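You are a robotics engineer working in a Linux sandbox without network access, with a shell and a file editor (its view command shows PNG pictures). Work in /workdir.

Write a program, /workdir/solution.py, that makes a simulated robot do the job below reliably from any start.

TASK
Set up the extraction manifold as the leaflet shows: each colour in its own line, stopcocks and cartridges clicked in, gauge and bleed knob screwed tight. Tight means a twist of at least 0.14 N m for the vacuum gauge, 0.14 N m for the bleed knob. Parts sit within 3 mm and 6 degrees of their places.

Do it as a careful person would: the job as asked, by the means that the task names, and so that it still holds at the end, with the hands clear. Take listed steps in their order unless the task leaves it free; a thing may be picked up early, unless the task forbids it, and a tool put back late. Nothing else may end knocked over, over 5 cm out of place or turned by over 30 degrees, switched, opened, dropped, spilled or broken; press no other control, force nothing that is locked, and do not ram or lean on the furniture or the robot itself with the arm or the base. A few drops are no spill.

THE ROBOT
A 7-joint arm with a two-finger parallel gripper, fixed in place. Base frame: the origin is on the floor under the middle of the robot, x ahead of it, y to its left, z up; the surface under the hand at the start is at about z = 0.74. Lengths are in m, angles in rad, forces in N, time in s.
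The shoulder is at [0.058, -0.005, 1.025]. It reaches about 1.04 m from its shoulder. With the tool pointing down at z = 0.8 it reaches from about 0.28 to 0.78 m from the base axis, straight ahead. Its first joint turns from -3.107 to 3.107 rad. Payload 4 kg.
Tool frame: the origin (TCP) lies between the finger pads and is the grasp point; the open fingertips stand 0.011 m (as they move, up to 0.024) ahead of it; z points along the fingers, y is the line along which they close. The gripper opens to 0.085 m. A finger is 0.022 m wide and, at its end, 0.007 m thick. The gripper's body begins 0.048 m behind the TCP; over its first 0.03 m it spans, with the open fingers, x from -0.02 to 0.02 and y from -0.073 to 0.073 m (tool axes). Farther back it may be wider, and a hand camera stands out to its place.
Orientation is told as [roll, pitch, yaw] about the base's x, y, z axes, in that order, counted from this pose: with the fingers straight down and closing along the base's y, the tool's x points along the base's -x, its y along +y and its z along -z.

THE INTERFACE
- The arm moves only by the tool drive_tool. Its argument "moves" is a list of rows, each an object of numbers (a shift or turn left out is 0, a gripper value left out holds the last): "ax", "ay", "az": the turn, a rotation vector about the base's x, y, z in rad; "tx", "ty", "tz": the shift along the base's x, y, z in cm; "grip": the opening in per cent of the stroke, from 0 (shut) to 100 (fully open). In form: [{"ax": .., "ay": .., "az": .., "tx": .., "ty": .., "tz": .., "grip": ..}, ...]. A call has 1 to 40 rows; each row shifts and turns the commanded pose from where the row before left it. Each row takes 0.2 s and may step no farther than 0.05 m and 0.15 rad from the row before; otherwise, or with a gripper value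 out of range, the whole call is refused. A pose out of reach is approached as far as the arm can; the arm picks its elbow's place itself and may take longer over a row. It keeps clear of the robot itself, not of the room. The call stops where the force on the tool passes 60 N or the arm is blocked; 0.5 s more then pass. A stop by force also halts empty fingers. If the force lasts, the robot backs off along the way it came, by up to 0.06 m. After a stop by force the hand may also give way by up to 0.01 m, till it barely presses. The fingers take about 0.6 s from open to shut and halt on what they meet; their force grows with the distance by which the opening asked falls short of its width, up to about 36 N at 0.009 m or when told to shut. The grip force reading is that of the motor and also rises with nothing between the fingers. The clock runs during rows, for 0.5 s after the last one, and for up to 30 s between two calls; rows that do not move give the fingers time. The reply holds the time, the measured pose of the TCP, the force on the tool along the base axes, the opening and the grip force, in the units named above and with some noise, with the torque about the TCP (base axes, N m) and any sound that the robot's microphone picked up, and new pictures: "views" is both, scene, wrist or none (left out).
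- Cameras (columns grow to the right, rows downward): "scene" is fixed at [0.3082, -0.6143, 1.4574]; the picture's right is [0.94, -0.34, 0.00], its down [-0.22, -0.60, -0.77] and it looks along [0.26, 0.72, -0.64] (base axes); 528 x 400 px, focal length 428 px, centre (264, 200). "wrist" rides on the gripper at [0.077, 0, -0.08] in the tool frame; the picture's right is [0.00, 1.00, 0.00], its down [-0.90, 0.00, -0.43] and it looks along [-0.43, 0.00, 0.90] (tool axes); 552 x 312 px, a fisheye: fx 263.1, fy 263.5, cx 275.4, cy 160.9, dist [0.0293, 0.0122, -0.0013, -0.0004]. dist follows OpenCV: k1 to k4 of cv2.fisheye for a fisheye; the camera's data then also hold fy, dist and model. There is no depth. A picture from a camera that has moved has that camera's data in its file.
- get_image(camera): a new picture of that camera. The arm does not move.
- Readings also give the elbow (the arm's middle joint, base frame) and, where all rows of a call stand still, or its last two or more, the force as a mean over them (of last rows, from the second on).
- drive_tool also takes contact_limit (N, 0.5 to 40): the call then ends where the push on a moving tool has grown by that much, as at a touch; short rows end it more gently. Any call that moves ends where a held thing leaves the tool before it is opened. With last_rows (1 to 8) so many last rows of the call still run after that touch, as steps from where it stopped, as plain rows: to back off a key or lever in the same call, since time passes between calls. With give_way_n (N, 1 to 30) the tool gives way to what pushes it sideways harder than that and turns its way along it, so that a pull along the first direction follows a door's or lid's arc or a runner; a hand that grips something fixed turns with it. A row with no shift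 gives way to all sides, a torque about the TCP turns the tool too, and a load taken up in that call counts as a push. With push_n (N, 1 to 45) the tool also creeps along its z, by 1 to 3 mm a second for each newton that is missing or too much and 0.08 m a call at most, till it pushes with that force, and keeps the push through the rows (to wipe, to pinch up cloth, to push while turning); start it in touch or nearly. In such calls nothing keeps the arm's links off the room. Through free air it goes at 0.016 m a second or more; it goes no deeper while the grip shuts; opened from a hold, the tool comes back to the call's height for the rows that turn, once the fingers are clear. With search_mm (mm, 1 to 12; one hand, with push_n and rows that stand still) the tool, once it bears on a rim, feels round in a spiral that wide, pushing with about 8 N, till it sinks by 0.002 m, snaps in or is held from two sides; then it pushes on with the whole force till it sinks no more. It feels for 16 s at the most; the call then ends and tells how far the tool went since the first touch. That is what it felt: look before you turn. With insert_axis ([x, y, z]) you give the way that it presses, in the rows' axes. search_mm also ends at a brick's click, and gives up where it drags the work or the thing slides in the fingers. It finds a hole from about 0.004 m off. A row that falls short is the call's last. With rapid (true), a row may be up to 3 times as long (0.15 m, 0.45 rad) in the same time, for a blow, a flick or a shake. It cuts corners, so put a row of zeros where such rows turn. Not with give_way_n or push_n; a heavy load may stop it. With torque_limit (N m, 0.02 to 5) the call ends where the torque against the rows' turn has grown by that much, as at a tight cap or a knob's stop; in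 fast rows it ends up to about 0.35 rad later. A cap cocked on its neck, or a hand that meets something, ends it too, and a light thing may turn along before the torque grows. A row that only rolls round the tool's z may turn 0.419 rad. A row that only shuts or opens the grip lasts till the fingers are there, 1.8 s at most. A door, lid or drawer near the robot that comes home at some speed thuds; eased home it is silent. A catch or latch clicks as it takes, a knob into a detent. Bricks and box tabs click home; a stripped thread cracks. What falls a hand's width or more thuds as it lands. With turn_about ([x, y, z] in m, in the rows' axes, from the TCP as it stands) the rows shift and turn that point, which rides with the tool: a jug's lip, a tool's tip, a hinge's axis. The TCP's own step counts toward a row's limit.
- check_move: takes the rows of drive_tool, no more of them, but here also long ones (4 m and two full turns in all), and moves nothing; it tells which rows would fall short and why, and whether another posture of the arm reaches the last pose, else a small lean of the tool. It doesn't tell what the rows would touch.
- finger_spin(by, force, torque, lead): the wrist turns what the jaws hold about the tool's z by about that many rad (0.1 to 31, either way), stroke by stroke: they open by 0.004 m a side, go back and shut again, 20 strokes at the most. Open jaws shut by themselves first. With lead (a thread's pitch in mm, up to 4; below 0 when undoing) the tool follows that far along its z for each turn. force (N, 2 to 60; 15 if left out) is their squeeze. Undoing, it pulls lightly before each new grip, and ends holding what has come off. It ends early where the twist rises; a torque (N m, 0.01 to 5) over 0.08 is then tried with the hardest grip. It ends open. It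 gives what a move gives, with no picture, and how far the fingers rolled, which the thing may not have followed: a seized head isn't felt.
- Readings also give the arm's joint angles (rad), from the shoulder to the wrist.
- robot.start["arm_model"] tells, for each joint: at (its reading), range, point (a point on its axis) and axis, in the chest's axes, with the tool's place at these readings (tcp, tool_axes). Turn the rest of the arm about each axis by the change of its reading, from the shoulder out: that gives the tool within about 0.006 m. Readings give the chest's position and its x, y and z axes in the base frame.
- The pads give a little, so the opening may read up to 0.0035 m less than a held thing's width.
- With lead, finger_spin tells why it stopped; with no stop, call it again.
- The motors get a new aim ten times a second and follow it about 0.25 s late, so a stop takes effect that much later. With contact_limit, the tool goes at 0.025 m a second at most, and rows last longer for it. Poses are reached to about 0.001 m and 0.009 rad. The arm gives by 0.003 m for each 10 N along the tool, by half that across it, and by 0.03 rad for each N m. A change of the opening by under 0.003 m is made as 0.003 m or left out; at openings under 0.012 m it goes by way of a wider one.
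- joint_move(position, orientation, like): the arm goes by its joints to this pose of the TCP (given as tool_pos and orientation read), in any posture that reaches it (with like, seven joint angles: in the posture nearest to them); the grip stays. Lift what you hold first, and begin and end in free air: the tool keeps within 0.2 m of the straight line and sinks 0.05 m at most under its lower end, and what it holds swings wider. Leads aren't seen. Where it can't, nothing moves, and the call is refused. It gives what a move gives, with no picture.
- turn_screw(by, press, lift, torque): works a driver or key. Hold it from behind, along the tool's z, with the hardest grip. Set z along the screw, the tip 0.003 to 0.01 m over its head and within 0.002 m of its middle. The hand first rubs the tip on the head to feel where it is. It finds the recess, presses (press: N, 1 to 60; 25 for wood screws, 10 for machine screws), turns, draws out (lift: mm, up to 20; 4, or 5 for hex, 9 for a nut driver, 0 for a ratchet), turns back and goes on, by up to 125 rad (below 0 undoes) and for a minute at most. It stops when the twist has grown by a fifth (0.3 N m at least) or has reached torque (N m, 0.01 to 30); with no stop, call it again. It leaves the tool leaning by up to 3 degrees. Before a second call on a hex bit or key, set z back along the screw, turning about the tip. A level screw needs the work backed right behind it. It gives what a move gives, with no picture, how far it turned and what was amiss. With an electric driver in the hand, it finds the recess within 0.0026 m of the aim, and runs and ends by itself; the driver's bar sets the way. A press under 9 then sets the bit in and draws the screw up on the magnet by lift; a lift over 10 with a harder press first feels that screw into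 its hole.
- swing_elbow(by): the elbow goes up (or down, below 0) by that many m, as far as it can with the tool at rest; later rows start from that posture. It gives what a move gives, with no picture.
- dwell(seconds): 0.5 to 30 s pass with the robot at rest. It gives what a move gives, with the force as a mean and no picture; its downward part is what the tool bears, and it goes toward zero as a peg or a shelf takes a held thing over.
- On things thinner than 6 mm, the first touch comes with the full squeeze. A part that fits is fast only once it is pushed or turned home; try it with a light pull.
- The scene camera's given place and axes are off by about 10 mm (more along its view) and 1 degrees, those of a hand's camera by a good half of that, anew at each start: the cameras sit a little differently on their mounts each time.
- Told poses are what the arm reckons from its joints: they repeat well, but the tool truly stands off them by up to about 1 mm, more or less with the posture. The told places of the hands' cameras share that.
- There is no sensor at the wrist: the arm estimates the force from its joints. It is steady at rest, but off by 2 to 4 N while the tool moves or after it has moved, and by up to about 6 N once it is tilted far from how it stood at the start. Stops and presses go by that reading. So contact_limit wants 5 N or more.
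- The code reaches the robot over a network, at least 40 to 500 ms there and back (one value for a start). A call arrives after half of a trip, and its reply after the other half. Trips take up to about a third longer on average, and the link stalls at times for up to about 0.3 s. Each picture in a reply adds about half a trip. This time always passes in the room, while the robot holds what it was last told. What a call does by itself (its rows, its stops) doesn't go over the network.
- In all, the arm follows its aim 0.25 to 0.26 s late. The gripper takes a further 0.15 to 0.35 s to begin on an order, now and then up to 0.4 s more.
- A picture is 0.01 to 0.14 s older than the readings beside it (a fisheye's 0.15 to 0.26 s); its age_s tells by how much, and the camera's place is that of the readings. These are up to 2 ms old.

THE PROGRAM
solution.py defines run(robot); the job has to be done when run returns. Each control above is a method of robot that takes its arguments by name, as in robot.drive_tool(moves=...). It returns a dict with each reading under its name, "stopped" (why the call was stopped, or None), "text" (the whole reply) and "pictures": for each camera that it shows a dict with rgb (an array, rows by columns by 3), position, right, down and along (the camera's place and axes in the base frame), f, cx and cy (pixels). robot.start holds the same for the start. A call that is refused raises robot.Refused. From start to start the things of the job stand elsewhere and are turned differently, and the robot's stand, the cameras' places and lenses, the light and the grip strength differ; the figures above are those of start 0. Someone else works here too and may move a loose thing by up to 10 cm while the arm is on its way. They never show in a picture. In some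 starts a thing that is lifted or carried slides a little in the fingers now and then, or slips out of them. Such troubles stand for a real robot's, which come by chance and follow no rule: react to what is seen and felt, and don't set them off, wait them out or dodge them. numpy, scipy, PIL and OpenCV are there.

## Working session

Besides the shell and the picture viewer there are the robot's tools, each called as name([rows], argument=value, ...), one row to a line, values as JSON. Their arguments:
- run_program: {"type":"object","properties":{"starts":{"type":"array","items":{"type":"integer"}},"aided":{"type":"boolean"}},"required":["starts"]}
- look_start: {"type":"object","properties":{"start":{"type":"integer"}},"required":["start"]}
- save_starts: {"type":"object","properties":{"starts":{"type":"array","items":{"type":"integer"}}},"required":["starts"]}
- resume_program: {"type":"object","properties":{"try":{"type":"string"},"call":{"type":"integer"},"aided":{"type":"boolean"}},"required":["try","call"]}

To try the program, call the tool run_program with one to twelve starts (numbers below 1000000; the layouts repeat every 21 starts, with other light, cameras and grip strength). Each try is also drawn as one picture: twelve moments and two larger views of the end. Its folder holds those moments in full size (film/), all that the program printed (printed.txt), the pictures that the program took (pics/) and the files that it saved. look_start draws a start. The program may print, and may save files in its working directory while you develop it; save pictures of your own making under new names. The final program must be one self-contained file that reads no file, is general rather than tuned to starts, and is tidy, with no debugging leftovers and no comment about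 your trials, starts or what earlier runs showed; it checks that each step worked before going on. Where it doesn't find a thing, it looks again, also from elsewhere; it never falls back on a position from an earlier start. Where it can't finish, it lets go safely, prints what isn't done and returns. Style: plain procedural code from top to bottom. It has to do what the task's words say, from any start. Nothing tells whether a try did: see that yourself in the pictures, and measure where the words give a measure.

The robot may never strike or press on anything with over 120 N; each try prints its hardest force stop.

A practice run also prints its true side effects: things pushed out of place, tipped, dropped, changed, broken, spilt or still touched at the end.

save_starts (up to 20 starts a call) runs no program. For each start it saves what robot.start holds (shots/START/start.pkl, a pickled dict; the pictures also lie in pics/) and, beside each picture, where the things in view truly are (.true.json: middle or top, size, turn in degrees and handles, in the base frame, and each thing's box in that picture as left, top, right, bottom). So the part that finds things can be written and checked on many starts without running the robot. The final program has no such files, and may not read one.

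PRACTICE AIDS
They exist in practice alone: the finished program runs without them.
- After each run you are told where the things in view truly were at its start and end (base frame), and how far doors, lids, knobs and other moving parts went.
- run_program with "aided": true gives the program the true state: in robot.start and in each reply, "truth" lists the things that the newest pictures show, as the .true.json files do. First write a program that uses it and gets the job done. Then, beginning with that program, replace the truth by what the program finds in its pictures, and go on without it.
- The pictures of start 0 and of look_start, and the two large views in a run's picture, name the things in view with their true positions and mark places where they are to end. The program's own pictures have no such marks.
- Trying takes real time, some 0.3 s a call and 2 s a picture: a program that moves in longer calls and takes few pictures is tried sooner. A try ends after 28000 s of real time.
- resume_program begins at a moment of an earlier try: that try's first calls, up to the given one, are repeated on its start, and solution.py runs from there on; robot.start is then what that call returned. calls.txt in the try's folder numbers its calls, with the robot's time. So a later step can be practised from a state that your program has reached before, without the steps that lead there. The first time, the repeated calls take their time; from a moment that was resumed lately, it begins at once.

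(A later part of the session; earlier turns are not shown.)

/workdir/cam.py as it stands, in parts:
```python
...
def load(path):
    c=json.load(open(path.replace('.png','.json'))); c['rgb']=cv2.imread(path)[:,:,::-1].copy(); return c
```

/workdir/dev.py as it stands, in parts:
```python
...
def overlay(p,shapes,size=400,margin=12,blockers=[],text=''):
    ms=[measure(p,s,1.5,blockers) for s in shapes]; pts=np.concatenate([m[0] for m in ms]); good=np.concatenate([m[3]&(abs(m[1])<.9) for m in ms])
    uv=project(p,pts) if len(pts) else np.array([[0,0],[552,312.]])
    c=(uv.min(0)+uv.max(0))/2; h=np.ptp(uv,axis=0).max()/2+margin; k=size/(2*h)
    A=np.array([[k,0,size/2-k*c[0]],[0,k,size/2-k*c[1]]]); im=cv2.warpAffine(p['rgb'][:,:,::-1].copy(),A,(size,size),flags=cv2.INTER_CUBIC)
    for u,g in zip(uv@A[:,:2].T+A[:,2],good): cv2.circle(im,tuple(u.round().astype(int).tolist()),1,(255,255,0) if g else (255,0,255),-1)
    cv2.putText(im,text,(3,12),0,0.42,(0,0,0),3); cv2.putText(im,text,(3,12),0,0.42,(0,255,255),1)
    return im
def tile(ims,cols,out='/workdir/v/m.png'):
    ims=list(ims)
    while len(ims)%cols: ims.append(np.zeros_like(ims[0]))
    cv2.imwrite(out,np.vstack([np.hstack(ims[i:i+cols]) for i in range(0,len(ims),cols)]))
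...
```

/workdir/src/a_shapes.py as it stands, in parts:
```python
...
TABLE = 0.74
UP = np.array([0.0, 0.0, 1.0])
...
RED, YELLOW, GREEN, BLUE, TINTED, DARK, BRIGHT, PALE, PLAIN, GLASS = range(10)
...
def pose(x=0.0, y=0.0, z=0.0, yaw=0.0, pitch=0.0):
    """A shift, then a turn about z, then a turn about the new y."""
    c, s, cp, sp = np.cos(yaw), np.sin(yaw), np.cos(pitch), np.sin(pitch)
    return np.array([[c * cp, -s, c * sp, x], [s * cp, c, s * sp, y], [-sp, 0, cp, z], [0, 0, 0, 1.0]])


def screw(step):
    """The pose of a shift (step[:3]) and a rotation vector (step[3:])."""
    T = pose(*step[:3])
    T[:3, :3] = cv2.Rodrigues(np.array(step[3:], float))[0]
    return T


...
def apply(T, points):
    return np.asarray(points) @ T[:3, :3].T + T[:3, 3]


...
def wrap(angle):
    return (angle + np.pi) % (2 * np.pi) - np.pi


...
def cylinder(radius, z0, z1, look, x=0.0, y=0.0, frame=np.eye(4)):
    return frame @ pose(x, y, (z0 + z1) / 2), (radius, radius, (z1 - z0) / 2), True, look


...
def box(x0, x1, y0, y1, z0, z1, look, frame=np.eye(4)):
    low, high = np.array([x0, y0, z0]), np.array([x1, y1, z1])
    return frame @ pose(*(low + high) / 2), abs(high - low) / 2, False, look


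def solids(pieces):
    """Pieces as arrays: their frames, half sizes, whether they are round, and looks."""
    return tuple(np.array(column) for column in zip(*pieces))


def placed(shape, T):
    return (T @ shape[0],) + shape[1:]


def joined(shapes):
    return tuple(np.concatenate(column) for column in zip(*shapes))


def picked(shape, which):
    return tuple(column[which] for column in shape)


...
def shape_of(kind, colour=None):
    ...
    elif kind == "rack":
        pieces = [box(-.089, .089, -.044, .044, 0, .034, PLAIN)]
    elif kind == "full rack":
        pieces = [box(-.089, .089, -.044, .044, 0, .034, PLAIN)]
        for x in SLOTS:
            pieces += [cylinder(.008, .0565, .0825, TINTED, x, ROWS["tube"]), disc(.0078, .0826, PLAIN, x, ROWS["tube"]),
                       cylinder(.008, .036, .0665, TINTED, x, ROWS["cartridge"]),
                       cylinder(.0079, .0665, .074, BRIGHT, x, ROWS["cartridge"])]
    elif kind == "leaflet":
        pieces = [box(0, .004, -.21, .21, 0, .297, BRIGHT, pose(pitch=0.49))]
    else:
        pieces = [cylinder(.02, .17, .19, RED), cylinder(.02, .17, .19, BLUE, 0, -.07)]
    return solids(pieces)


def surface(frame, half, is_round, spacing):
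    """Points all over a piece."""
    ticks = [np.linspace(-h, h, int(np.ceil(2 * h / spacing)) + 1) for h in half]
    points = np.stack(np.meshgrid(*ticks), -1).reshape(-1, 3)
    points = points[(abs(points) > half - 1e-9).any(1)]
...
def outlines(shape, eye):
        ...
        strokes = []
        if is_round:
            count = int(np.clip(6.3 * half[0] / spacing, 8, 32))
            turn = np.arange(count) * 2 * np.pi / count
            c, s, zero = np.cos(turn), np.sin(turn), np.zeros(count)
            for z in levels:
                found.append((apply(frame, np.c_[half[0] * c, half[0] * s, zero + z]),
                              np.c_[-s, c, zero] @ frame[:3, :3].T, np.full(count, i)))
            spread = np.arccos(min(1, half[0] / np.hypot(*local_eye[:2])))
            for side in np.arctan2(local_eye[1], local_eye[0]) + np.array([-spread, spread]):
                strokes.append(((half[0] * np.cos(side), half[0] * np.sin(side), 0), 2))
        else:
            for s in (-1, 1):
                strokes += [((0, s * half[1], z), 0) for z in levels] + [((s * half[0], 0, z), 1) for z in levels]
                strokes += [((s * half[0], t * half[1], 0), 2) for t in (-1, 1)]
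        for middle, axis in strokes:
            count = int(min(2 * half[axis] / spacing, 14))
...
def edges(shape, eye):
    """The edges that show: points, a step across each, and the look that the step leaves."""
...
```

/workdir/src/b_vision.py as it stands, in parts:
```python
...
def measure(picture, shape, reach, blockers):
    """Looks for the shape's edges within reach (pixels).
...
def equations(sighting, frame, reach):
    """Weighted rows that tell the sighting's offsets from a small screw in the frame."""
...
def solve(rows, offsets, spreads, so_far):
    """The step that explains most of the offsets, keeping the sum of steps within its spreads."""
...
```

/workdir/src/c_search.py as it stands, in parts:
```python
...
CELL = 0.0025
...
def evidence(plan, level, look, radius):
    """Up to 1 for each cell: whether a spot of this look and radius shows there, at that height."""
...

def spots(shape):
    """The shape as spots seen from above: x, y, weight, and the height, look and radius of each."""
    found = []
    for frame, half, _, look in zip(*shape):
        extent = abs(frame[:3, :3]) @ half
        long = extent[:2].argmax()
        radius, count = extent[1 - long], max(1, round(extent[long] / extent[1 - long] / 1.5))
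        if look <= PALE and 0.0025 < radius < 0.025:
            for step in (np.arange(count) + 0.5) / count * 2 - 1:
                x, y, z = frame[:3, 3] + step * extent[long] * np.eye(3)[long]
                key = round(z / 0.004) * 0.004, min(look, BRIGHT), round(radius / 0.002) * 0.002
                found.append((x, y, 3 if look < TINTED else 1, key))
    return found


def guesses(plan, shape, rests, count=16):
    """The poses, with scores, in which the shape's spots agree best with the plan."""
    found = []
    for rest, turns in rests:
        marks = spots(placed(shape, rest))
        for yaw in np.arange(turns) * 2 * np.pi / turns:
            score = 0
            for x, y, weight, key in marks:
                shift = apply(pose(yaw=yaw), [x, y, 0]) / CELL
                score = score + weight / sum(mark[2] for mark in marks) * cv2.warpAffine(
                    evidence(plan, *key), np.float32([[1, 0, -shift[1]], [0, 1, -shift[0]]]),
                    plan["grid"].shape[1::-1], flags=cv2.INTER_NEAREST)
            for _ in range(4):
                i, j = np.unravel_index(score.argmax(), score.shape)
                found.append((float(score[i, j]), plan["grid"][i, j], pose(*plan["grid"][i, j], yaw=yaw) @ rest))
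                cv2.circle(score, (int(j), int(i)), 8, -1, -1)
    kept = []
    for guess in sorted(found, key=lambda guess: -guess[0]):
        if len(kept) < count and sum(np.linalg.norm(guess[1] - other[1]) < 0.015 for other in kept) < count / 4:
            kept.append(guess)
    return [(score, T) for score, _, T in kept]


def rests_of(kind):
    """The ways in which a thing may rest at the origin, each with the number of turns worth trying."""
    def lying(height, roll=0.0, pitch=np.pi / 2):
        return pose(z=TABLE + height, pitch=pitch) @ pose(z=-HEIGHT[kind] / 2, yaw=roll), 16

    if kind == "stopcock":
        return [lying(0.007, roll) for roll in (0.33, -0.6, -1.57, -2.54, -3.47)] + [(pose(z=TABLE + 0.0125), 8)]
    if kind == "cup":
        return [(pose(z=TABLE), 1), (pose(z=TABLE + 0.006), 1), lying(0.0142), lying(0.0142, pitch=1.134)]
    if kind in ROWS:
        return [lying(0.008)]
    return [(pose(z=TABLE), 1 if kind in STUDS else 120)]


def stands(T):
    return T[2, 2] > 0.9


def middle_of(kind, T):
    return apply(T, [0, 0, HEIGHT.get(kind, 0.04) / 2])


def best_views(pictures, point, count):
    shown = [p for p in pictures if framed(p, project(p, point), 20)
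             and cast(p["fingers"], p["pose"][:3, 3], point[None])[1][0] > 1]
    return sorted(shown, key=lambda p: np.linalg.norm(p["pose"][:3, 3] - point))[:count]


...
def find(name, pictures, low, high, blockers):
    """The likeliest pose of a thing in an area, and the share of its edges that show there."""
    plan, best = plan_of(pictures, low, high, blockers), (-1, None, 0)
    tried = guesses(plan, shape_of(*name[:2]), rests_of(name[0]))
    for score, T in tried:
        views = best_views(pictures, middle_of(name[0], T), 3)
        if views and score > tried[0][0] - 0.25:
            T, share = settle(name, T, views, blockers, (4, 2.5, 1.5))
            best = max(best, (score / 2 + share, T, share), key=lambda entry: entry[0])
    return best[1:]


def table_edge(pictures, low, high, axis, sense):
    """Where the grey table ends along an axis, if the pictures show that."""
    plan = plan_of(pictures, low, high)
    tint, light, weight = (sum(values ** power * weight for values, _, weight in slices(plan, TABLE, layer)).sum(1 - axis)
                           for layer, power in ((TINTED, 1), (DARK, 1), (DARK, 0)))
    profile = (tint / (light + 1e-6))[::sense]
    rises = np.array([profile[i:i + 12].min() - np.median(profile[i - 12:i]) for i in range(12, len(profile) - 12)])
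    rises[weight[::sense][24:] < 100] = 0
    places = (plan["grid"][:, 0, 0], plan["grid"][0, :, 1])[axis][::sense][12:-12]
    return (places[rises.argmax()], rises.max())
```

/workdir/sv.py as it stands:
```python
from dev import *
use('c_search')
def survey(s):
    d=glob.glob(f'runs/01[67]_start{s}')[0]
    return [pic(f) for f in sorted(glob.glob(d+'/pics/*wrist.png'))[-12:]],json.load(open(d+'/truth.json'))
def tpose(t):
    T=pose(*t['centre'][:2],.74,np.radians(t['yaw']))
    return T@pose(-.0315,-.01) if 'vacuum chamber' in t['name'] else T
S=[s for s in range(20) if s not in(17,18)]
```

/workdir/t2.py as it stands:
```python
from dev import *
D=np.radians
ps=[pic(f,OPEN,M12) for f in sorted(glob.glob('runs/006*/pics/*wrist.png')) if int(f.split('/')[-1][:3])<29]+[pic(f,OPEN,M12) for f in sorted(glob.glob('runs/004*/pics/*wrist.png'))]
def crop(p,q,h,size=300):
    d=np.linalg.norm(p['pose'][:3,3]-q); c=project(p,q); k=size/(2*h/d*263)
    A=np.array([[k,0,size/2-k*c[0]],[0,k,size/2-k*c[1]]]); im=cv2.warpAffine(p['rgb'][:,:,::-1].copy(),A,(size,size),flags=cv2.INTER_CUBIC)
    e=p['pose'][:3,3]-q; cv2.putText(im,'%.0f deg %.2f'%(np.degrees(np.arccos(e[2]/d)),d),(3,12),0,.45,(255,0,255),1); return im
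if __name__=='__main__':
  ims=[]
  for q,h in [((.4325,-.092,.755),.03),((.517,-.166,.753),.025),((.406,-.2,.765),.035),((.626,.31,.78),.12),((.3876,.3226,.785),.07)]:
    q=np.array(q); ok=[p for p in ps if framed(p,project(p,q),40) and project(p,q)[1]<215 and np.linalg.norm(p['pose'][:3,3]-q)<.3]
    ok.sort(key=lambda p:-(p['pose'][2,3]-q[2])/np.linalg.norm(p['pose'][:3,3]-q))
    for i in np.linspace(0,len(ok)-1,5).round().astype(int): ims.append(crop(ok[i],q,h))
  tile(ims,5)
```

View /workdir/v/m.png

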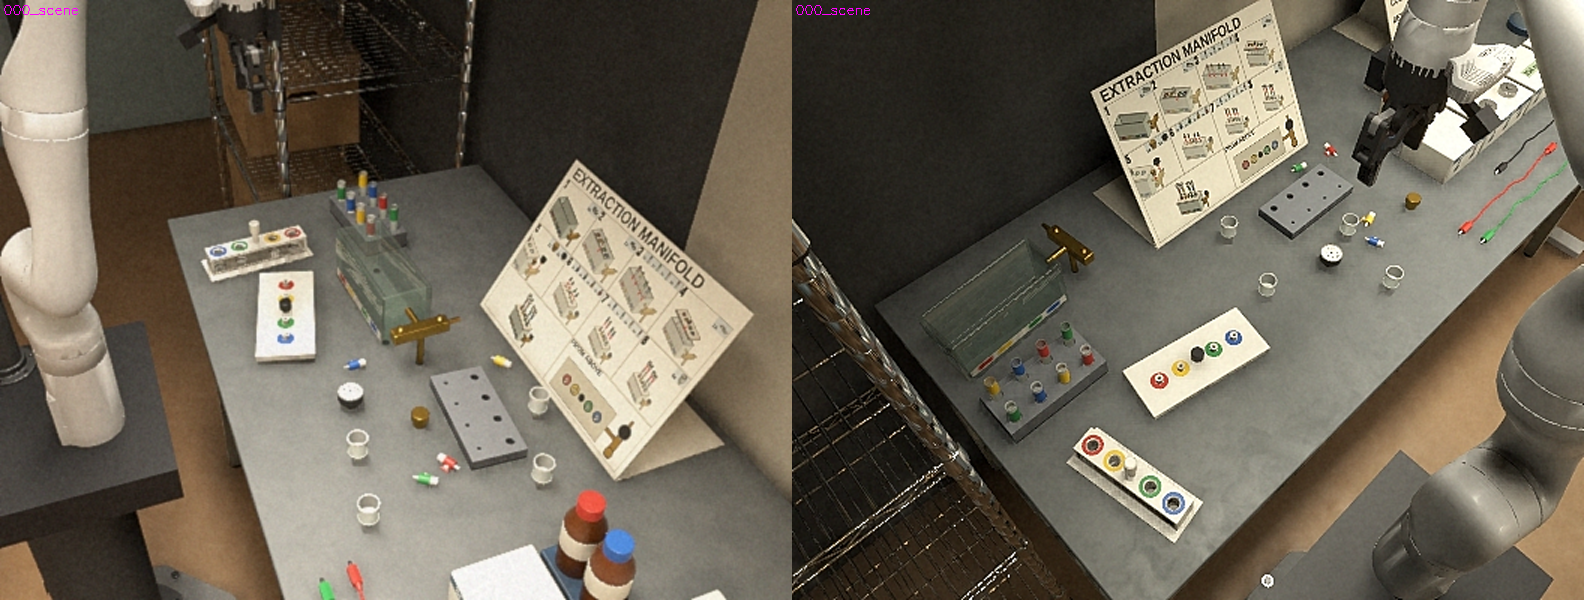

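```bash
cd /workdir
python3 - <<'E'
s=open('/workdir/src/a_shapes.py').read()
a=s.index('    elif kind == "leaflet":'); b=s.index('    return solids(pieces)\n\n\ndef surface')
s=s[:a]+'''    elif kind == "leaflet":
        leaning = pose(z=.003, pitch=0.52)
        pieces = [box(0, .004, -.21, .21, 0, .297, BRIGHT, leaning), box(.001, .003, -.209, .209, .001, .03, BRIGHT, leaning)]
        pieces += [box(.001, .003, s * .19, s * .209, z, z + .04, BRIGHT, leaning) for s in (-1, 1) for z in (.04, .1)]
    else:   # the neighbour's apparatus: two bottles in a tray, beside white cases
        pieces = [box(-.035, .032, -.097, .036, 0, .019, BLUE), box(-.166, -.054, -.11, .02, 0, .0495, PLAIN),
                  box(-.166, -.054, -.11, .02, .0495, .05, BRIGHT), box(-.165, -.055, 0, .019, .049, .0499, BRIGHT),
                  box(-.166, .122, -.4, -.115, 0, .055, PLAIN)]
        for colour, y in ((RED, 0), (BLUE, -.0615)):
            pieces += [cylinder(.028, .019, .122, PLAIN, 0, y), cylinder(.0135, .124, .141, colour, 0, y)]
'''+s[b:]
open('/workdir/src/a_shapes.py','w').write(s)
s=open('/workdir/src/c_search.py').read()
s=s.replace("    return (places[rises.argmax()], rises.max())\n","    return places[rises.argmax()] if rises.max() > 0.14 else None\n")
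s+='''

def calibrated(pictures, shape, T):
    """The hand camera's error on its mount, from pictures of one thing taken from several sides.

    Also gives the thing's pose and the share of its edges that were met.
    """
    spreads = np.r_[[0.008] * 3, [0.015] * 3, 0.02, 0.02, 0, 0, 0, 0.1, [0.0004] * 3 * len(pictures)]
    total = np.zeros(len(spreads))
    for reach in (20, 14, 9, 6, 4, 2.5, 1.5, 1.5):
        parts = []
        for i, picture in enumerate(pictures):
            picture["pose"], own = picture["told"] @ screw(total[:6]), slice(12 + 3 * i, 15 + 3 * i)
            here = pose(*total[own]) @ T @ screw(total[6:12])
            sighting = measure(picture, placed(shape, here), reach, [])
            by_thing, offsets, found = equations(sighting, here, reach)
            rows = np.zeros((len(offsets), len(total)))
            rows[:, :6], rows[:, 6:12] = -equations(sighting, picture["pose"], reach)[0], by_thing
            rows[:, own] = equations(sighting, pose(), reach)[0][:, :3]
            parts.append((rows, offsets, found & (abs(sighting[1]) < 0.9)))
        rows, offsets, met = joined(parts)
        total = total + solve(rows, offsets, spreads, total)
    return screw(total[:6]), T @ screw(total[6:12]), met.mean()
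'''
open('/workdir/src/c_search.py','w').write(s)
E
cat > t8.py <<'E'
from sv import *
TN={'chamber':'vacuum chamber','carrier':'carrier','lid':'lid','tube':'collection','cartridge':'cartridge','stopcock':'stopcock','cup':'cup'}
def mid(n,T): return apply(T,[.0315,.01,0]) if n[0]=='chamber' else middle_of(n[0],T)
for s in map(int,sys.argv[1:]):
    ps,tr=survey(s); t0=time.time(); out=[]
    y0=table_edge(ps,(.38,-.2),(.7,.8),1,1); x0=table_edge(ps,(.1,-.3),(.5,.2),0,-1); low,high=(x0+.02,y0-1.1),(x0+.66,y0-.01)
    things={}; T,sh=find(('lid',),ps,low,high,[])
    m,T,sh=calibrated(best_views(ps,T[:3,3],7),shape_of('lid'),T)
    for p in ps: p['pose']=p['told']@m
    for n in [('lid',),('carrier',),('chamber',),('leaflet',),('apparatus',),('full rack',),('holder',),('gauge',),('bleed knob',)]+[(k,i) for k in('stopcock','cup') for i in range(4)]:
        T,sh=find(n,ps,low,high,[placed(shape_of(*k),U) for k,U in things.items()]); things[n]=T
        e=[np.linalg.norm(mid(n,T)[:2]-t['centre'][:2]) for t in tr if TN.get(n[0],'?') in t['name']]
        f=''
        if n[0]=='stopcock' and e and min(e)<.02:
            t=[t for t in tr if 'stopcock' in t['name']][int(np.argmin(e))]; f='/%d'%np.degrees(wrap(np.arctan2(T[1,2],T[0,2])+np.pi/2-np.radians(t['yaw'])))
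        out.append('%s %.2f'%(n[0][:3],sh)+(' %d'%(min(e)*1000) if e else '')+f+(' L' if n[0]=='cup' and not stands(T) else ''))
    print(s,'|'.join(out),'%.0fs'%(time.time()-t0),flush=True)
    pickle.dump((things,m,x0,y0),open(f'v/things{s}.pkl','wb'))
E
export OMP_NUM_THREADS=1; (python3 t8.py 0 1 2 3 4 5 6 7 8 > v/a.txt &  python3 t8.py 9 10 11 12 13 14 15 16 19 > v/b.txt; wait); cat v/a.txt v/b.txt
```

```text
0 lid 0.70 8|car 0.70 9|cha 0.40 8|lea 0.62|app 0.24|ful 0.49|hol 0.66|gau 0.13|ble 0.28|sto 0.82 11/0|sto 0.68 8/1|sto 0.38 316|sto 0.62 158|cup 0.58 11|cup 0.43 272|cup 0.32 128 L|cup 0.29 381 L 17s
1 lid 0.83 8|car 0.74 8|cha 0.42 7|lea 0.86|app 0.31|ful 0.60|hol 0.93|gau 0.10|ble 0.32|sto 0.83 6/0|sto 0.74 6/0|sto 0.76 7/0|sto 0.76 93|cup 0.68 8|cup 0.60 8|cup 0.50 9|cup 0.31 309 L 17s
2 lid 0.38 3|car 0.50 3|cha 0.42 3|lea 0.61|app 0.34|ful 0.54|hol 0.80|gau 0.23|ble 0.32|sto 0.65 0/0|sto 0.62 3/-2|sto 0.66 7/0|sto 0.77 34|cup 0.35 119 L|cup 0.30 4|cup 0.27 419 L|cup 0.40 437 L 18s
3 lid 0.78 4|car 0.76 5|cha 0.44 3|lea 0.94|app 0.26|ful 0.60|hol 0.97|gau 0.08|ble 0.42|sto 0.73 9/0|sto 0.81 5/0|sto 0.69 8/0|sto 0.79 78|cup 0.72 5|cup 0.40 207 L|cup 0.67 5|cup 0.76 5 18s
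4 lid 0.67 5|car 0.71 4|cha 0.43 4|lea 0.75|app 0.26|ful 0.58|hol 1.00|gau 0.16|ble 0.69|sto 0.84 5/0|sto 0.70 6/0|sto 0.82 4/0|sto 0.85 45|cup 0.78 4|cup 0.41 226 L|cup 0.24 79 L|cup 0.22 332 L 18s
5 lid 0.53 3|car 0.65 3|cha 0.41 2|lea 0.95|app 0.34|ful 0.64|hol 0.98|gau 0.17|ble 0.44|sto 0.82 0/-1|sto 0.84 2/178|sto 0.84 2/-179|sto 0.83 126|cup 0.64 3|cup 0.34 7 L|cup 0.24 307 L|cup 0.26 285 L 18s
6 lid 0.63 7|car 0.86 7|cha 0.35 8|lea 0.91|app 0.32|ful 0.56|hol 0.77|gau 0.18|ble 0.50|sto 0.79 10/1|sto 0.63 7/-1|sto 0.64 7/0|sto 0.61 137|cup 0.50 7|cup 0.28 199 L|cup 0.19 108|cup 0.19 238 L 16s
7 lid 0.57 3|car 0.70 4|cha 0.43 1|lea 0.94|app 0.27|ful 0.61|hol 0.78|gau 0.12|ble 0.51|sto 0.78 6/-1|sto 0.64 1/0|sto 0.76 0/-1|sto 0.71 53|cup 0.72 3|cup 0.24 186|cup 0.45 295|cup 0.22 260 18s
8 lid 0.78 4|car 0.76 4|cha 0.38 4|lea 0.68|app 0.37|ful 0.55|hol 0.92|gau 0.07|ble 0.38|sto 0.76 0/-1|sto 0.20 302|sto 0.80 8/1|sto 0.78 129|cup 0.68 2|cup 0.71 2|cup 0.29 154 L|cup 0.20 68 18s
9 lid 0.90 7|car 0.88 7|cha 0.52 8|lea 0.89|app 0.40|ful 0.57|hol 0.96|gau 0.17|ble 0.61|sto 0.76 9/0|sto 0.84 4/0|sto 0.75 5/-1|sto 0.80 48|cup 0.82 7|cup 0.36 323 L|cup 0.21 122 L|cup 0.38 290 L 17s
10 lid 0.88 2|car 0.87 2|cha 0.53 3|lea 0.97|app 0.30|ful 0.67|hol 0.99|gau 0.16|ble 0.49|sto 0.73 5/1|sto 0.79 6/0|sto 0.76 4/0|sto 0.79 103|cup 0.45 3 L|cup 0.77 2|cup 0.18 189|cup 0.16 187 17s
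11 lid 0.86 7|car 0.77 7|cha 0.55 8|lea 0.67|app 0.28|ful 0.62|hol 0.97|gau 0.19|ble 0.58|sto 0.83 7/0|sto 0.82 11/0|sto 0.76 5/0|sto 0.74 74|cup 0.81 7|cup 0.73 6|cup 0.71 7|cup 0.40 263 L 18s
12 lid 0.80 5|car 0.57 6|cha 0.55 6|lea 0.79|app 0.34|ful 0.58|hol 0.92|gau 0.27|ble 0.37|sto 0.82 9/1|sto 0.85 3/0|sto 0.50 1/-170|sto 0.78 238|cup 0.75 7|cup 0.74 6|cup 0.51 154 L|cup 0.18 337 17s
13 lid 0.85 8|car 0.81 8|cha 0.51 9|lea 0.54|app 0.33|ful 0.53|hol 0.90|gau 0.18|ble 0.28|sto 0.80 11/0|sto 0.27 208|sto 0.41 396|sto 0.70 88|cup 0.64 8|cup 0.46 6|cup 0.27 282 L|cup 0.23 293 L 17s
14 lid 0.65 6|car 0.79 6|cha 0.50 6|lea 0.79|app 0.32|ful 0.64|hol 0.92|gau 0.15|ble 0.56|sto 0.77 10/178|sto 0.82 10/0|sto 0.33 13/-96|sto 0.77 84|cup 0.40 212 L|cup 0.29 377 L|cup 0.25 288|cup 0.19 307 L 18s
15 lid 0.82 3|car 0.80 4|cha 0.51 3|lea 0.68|app 0.32|ful 0.58|hol 0.89|gau 0.11|ble 0.61|sto 0.80 5/0|sto 0.81 5/0|sto 0.59 3/-4|sto 0.64 141|cup 0.74 4|cup 0.59 145 L|cup 0.50 3 L|cup 0.65 3 17s
16 lid 0.94 2|car 0.84 2|cha 0.38 1|lea 0.73|app 0.43|ful 0.62|hol 0.99|gau 0.20|ble 0.45|sto 0.83 0/0|sto 0.88 4/0|sto 0.81 4/0|sto 0.85 52|cup 0.75 2|cup 0.70 2|cup 0.45 139 L|cup 0.28 125 L 17s
19 lid 0.54 5|car 0.87 5|cha 0.58 5|lea 0.87|app 0.41|ful 0.62|hol 1.00|gau 0.33|ble 0.52|sto 0.74 7/0|sto 0.67 6/1|sto 0.78 5/-1|sto 0.75 87|cup 0.72 5|cup 0.69 3|cup 0.26 216|cup 0.25 247 L 17s
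```

```bash
cd /workdir && python3 - <<'E'
s=open('/workdir/src/c_search.py').read()
a=s.index('def spots'); b=s.index('def guesses')
s=s[:a]+'''def spots(shape):
    """The shape as spots seen from above: on its coloured pieces, and just inside its other edges.

    Each has a place, a look, a radius and a weight.
    """
    coloured = []
    for frame, half, _, look in zip(*picked(shape, shape[3] <= TINTED)):
        extent = abs(frame[:3, :3]) @ half
        long = extent[:2].argmax()
        radius, count = extent[1 - long], max(1, round(extent[long] / extent[1 - long] / 1.5))
        steps = ((np.arange(count) + 0.5) / count * 2 - 1) * extent[long]
        coloured += [(frame[:3, 3] + step * np.eye(3)[long], look, radius) for step in steps if 0.003 < radius < 0.02]
    points, across, looks = edges(shape, (TABLE + 0.8) * UP)
    radius = max(0.003, np.ptp(points, axis=0).max() / 40)
    inside = points - 0.4 * radius * across / np.linalg.norm(across, axis=1)[:, None]
    rims = [(point, min(look, BRIGHT), radius) for point, look in zip(inside, looks) if look > TINTED]
    rims = rims[::len(rims) // 24 + 1]
    return [spot + (weight / len(group),) for group, weight in ((coloured, 2), (rims, 1)) for spot in group]


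'''+s[b:]
s=s.replace('''            for x, y, weight, key in marks:
                shift = apply(pose(yaw=yaw), [x, y, 0]) / CELL
                score = score + weight / sum(mark[2] for mark in marks) * cv2.warpAffine(
                    evidence(plan, *key), np.float32([[1, 0, -shift[1]], [0, 1, -shift[0]]]),
                    plan["grid"].shape[1::-1], flags=cv2.INTER_NEAREST)
''','''            for point, look, radius, weight in marks:
                shown = evidence(plan, round(point[2] / 0.004) * 0.004, look, round(radius, 3))
                x, y, _ = apply(pose(yaw=yaw), point) / CELL
                shown = cv2.warpAffine(shown, np.float32([[1, 0, -y], [0, 1, -x]]), shown.shape[::-1])
                score = score + shown * float(weight / sum(mark[3] for mark in marks))
''')
open('/workdir/src/c_search.py','w').write(s)
s=open('/workdir/src/a_shapes.py').read()
a=s.index('        leaning = pose(z=.003'); b=s.index('    else:   # the neigh')
s=s[:a]+'        pieces = [box(0, .001, -.21, .21, 0, .297, BRIGHT, pose(z=.003, pitch=0.52))]\n'+s[b:]
s=s.replace(''' box(-.165, -.055, 0, .019, .049, .0499, BRIGHT),
                  box(-.166, .122''',''' box(-.166, .122''')
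open('/workdir/src/a_shapes.py','w').write(s)
E
export OMP_NUM_THREADS=1; (python3 t8.py 0 1 2 3 4 5 6 7 8 > v/a.txt &  python3 t8.py 9 10 11 12 13 14 15 16 19 > v/b.txt; wait); cat v/a.txt v/b.txt
```

```text
0 lid 0.70 9|car 0.70 9|cha 0.40 8|lea 0.61|app 0.22|ful 0.50|hol 0.66|gau 0.50|ble 0.24|sto 0.79 11/0|sto 0.65 8/0|sto 0.43 317|sto 0.64 157|cup 0.59 11|cup 0.57 8|cup 0.48 9|cup 0.45 7 30s
1 lid 0.84 8|car 0.74 8|cha 0.42 7|lea 0.86|app 0.26|ful 0.60|hol 0.93|gau 0.73|ble 0.35|sto 0.84 6/-1|sto 0.81 6/0|sto 0.87 7/1|sto 0.76 93|cup 0.69 8|cup 0.63 7|cup 0.65 8|cup 0.60 8 28s
2 lid 0.37 3|car 0.49 3|cha 0.33 3|lea 0.69|app 0.31|ful 0.54|hol 0.80|gau 0.50|ble 0.32|sto 0.66 0/0|sto 0.33 4/25|sto 0.42 4/-15|sto 0.80 34|cup 0.47 5|cup 0.41 6|cup 0.44 5|cup 0.36 436 L 29s
3 lid 0.78 4|car 0.76 5|cha 0.43 3|lea 0.87|app 0.26|ful 0.59|hol 0.98|gau 0.66|ble 0.42|sto 0.73 9/0|sto 0.82 5/0|sto 0.47 7/168|sto 0.79 78|cup 0.77 5|cup 0.70 5|cup 0.68 5|cup 0.66 5 27s
4 lid 0.67 4|car 0.71 4|cha 0.42 4|lea 0.80|app 0.32|ful 0.57|hol 1.00|gau 0.72|ble 0.72|sto 0.88 5/0|sto 0.45 293|sto 0.75 4/2|sto 0.84 45|cup 0.77 4|cup 0.65 5|cup 0.57 5|cup 0.61 5 28s
5 lid 0.53 3|car 0.65 3|cha 0.42 2|lea 0.92|app 0.30|ful 0.63|hol 0.98|gau 0.67|ble 0.44|sto 0.83 0/2|sto 0.73 2/-179|sto 0.51 2/14|sto 0.80 126|cup 0.64 3|cup 0.65 3|cup 0.68 3|cup 0.41 306 L 28s
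6 lid 0.64 7|car 0.86 7|cha 0.35 7|lea 0.92|app 0.26|ful 0.55|hol 0.78|gau 0.45|ble 0.49|sto 0.46 10/173|sto 0.67 7/0|sto 0.68 7/-1|sto 0.76 137|cup 0.62 6|cup 0.49 7|cup 0.45 7|cup 0.46 6 28s
7 lid 0.57 3|car 0.70 4|cha 0.42 1|lea 0.94|app 0.23|ful 0.59|hol 0.78|gau 0.40|ble 0.50|sto 0.75 6/0|sto 0.68 0/-2|sto 0.71 0/0|sto 0.71 53|cup 0.70 3|cup 0.49 3|cup 0.49 3|cup 0.45 2 29s
8 lid 0.78 4|car 0.76 4|cha 0.38 4|lea 0.67|app 0.32|ful 0.55|hol 0.91|gau 0.59|ble 0.35|sto 0.79 0/0|sto 0.23 112|sto 0.51 7/-172|sto 0.31 127|cup 0.70 2|cup 0.75 2|cup 0.67 2|cup 0.60 3 28s
9 lid 0.91 7|car 0.89 7|cha 0.52 9|lea 0.86|app 0.33|ful 0.57|hol 0.97|gau 0.81|ble 0.61|sto 0.76 9/0|sto 0.85 5/0|sto 0.80 6/0|sto 0.79 48|cup 0.81 7|cup 0.76 8|cup 0.68 8|cup 0.71 7 29s
10 lid 0.87 2|car 0.88 2|cha 0.53 3|lea 0.96|app 0.27|ful 0.67|hol 1.00|gau 0.87|ble 0.46|sto 0.48 6/-170|sto 0.37 9/-82|sto 0.52 3/-168|sto 0.80 103|cup 0.81 2|cup 0.79 2|cup 0.78 2|cup 0.34 5 L 28s
11 lid 0.86 7|car 0.77 7|cha 0.55 8|lea 0.64|app 0.26|ful 0.62|hol 0.98|gau 0.71|ble 0.55|sto 0.53 6/-173|sto 0.83 11/2|sto 0.50 4/175|sto 0.75 74|cup 0.81 7|cup 0.76 6|cup 0.74 7|cup 0.72 7 28s
12 lid 0.80 5|car 0.57 6|cha 0.54 6|lea 0.82|app 0.31|ful 0.58|hol 0.92|gau 0.65|ble 0.38|sto 0.79 8/0|sto 0.39 9/-32|sto 0.56 1/174|sto 0.79 238|cup 0.73 7|cup 0.74 6|cup 0.74 5|cup 0.66 5 29s
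13 lid 0.86 7|car 0.81 8|cha 0.51 9|lea 0.59|app 0.27|ful 0.53|hol 0.90|gau 0.41|ble 0.30|sto 0.34 371|sto 0.20 209|sto 0.53 4/0|sto 0.71 88|cup 0.66 8|cup 0.67 6|cup 0.54 6|cup 0.46 4 28s
14 lid 0.66 6|car 0.78 6|cha 0.50 6|lea 0.76|app 0.33|ful 0.64|hol 0.92|gau 0.69|ble 0.56|sto 0.44 11/8|sto 0.56 10/166|sto 0.83 9/0|sto 0.76 84|cup 0.71 7|cup 0.69 7|cup 0.67 6|cup 0.56 6 28s
15 lid 0.82 3|car 0.80 4|cha 0.51 3|lea 0.71|app 0.34|ful 0.58|hol 0.89|gau 0.68|ble 0.61|sto 0.80 5/0|sto 0.34 3/24|sto 0.68 4/0|sto 0.74 140|cup 0.74 4|cup 0.68 3|cup 0.68 3|cup 0.44 324 L 29s
16 lid 0.94 2|car 0.83 2|cha 0.38 1|lea 0.73|app 0.41|ful 0.61|hol 0.99|gau 0.72|ble 0.45|sto 0.88 0/0|sto 0.47 5/172|sto 0.78 4/0|sto 0.85 52|cup 0.84 3|cup 0.74 2|cup 0.70 2|cup 0.67 3 28s
19 lid 0.55 5|car 0.88 5|cha 0.58 5|lea 0.93|app 0.36|ful 0.62|hol 1.00|gau 0.58|ble 0.51|sto 0.72 7/0|sto 0.67 6/2|sto 0.73 5/0|sto 0.72 87|cup 0.72 5|cup 0.69 3|cup 0.60 4|cup 0.62 3 29sa_shapes:226: RuntimeWarning: divide by zero encountered in scalar divide
a_shapes:226: RuntimeWarning: divide by zero encountered in scalar divide
```

```bash
cd /workdir && python3 - <<'E'
s=open('/workdir/src/c_search.py').read()
a=s.index('    kept = []'); b=s.index('def rests_of')
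s=s[:a]+'''    kept = []
    for score, place, T in sorted(found, key=lambda guess: -guess[0]):
        rivals = [other for _, there, other in kept if np.linalg.norm(place - there) < 0.015]
        unlike = all(np.trace(other[:3, :3].T @ T[:3, :3]) < 2.5 or abs(other[2, 3] - T[2, 3]) > 0.005 for other in rivals)
        if len(kept) < 36 and len(rivals) < 12 and unlike and (not kept or score > kept[0][0] - 0.25):
            kept.append((score, place, T))
    return [(score, T) for score, _, T in kept]


'''+s[b:]
s=s.replace("def guesses(plan, shape, rests, count=16):","def guesses(plan, shape, rests):")
s=s.replace('''    tried = guesses(plan, shape_of(*name[:2]), rests_of(name[0]))
    for score, T in tried:''','''    for score, T in guesses(plan, shape_of(*name[:2]), rests_of(name[0])):''').replace("if views and score > tried[0][0] - 0.25:","if views:")
open('/workdir/src/c_search.py','w').write(s)
s=open('/workdir/src/a_shapes.py').read()
s=s.replace("spread = np.arccos(min(1, half[0] / np.hypot(*local_eye[:2])))","spread = np.arccos(half[0] / max(half[0], np.hypot(*local_eye[:2])))")
open('/workdir/src/a_shapes.py','w').write(s)
E
cat > t9.py <<'E'
from sv import *
import t2
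ims=[]
things,m,x0,y0=pickle.load(open('v/things12.pkl','rb'))
for c in range(4):
    q=middle_of('stopcock',things['stopcock',c])+[-.002,-.004,0]
    vs=best_views(t2.ps,q,3); T,sh=find(('stopcock',c),vs,q[:2]-.04,q[:2]+.04,[]); print(c,sh,T[:3,3],np.degrees(np.arcsin(-T[2,1])))
    for p in vs: ims.append(overlay(p,[placed(shape_of('stopcock',c),T)],size=260,margin=7,text='%.2f'%sh))
for s,k,i,c in((5,'stop',1,1),(5,'stop',2,2),(8,'stop',1,1),(13,'stop',0,0),(13,'stop',1,1),(0,'stop',2,2),(5,'cup',0,0),(15,'cup',0,0),(10,'cup',0,0)):
    ps,tr=survey(s); things,m,x0,y0=pickle.load(open(f'v/things{s}.pkl','rb'))
    for p in ps: p['pose']=p['told']@m
    t=[t for t in tr if k in t['name'] and t['tilt']>20][i]; q=np.array(t['centre']); n=('stopcock' if k=='stop' else 'cup',c)
    T,sh=find(n,ps,q[:2]-.03,q[:2]+.03,[])
    for p in best_views(ps,q,2): ims.append(overlay(p,[placed(shape_of(*n),T)],size=260,margin=9,text='%d %.2f'%(s,sh)))
for p in best_views(ps,things['apparatus',][:3,3],3): ims.append(overlay(p,[placed(shape_of('apparatus'),things['apparatus',])],size=260))
for p in best_views(ps,things['chamber',][:3,3],3): ims.append(overlay(p,[placed(shape_of('chamber'),things['chamber',])],size=260))
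tile(ims,6)
E
python3 t9.py
```

```text
0 0.49809885931558934 [ 0.5348 -0.2702  0.7467] 84.01475502759874
1 0.7539267015706806 [ 0.6804 -0.0756  0.747 ] -23.84017065316145
2 0.233983286908078 [ 0.4978 -0.2789  0.7469] -16.147050567192835
3 0.3136094674556213 [ 0.4783 -0.0107  0.7453] 35.9550550131358
```

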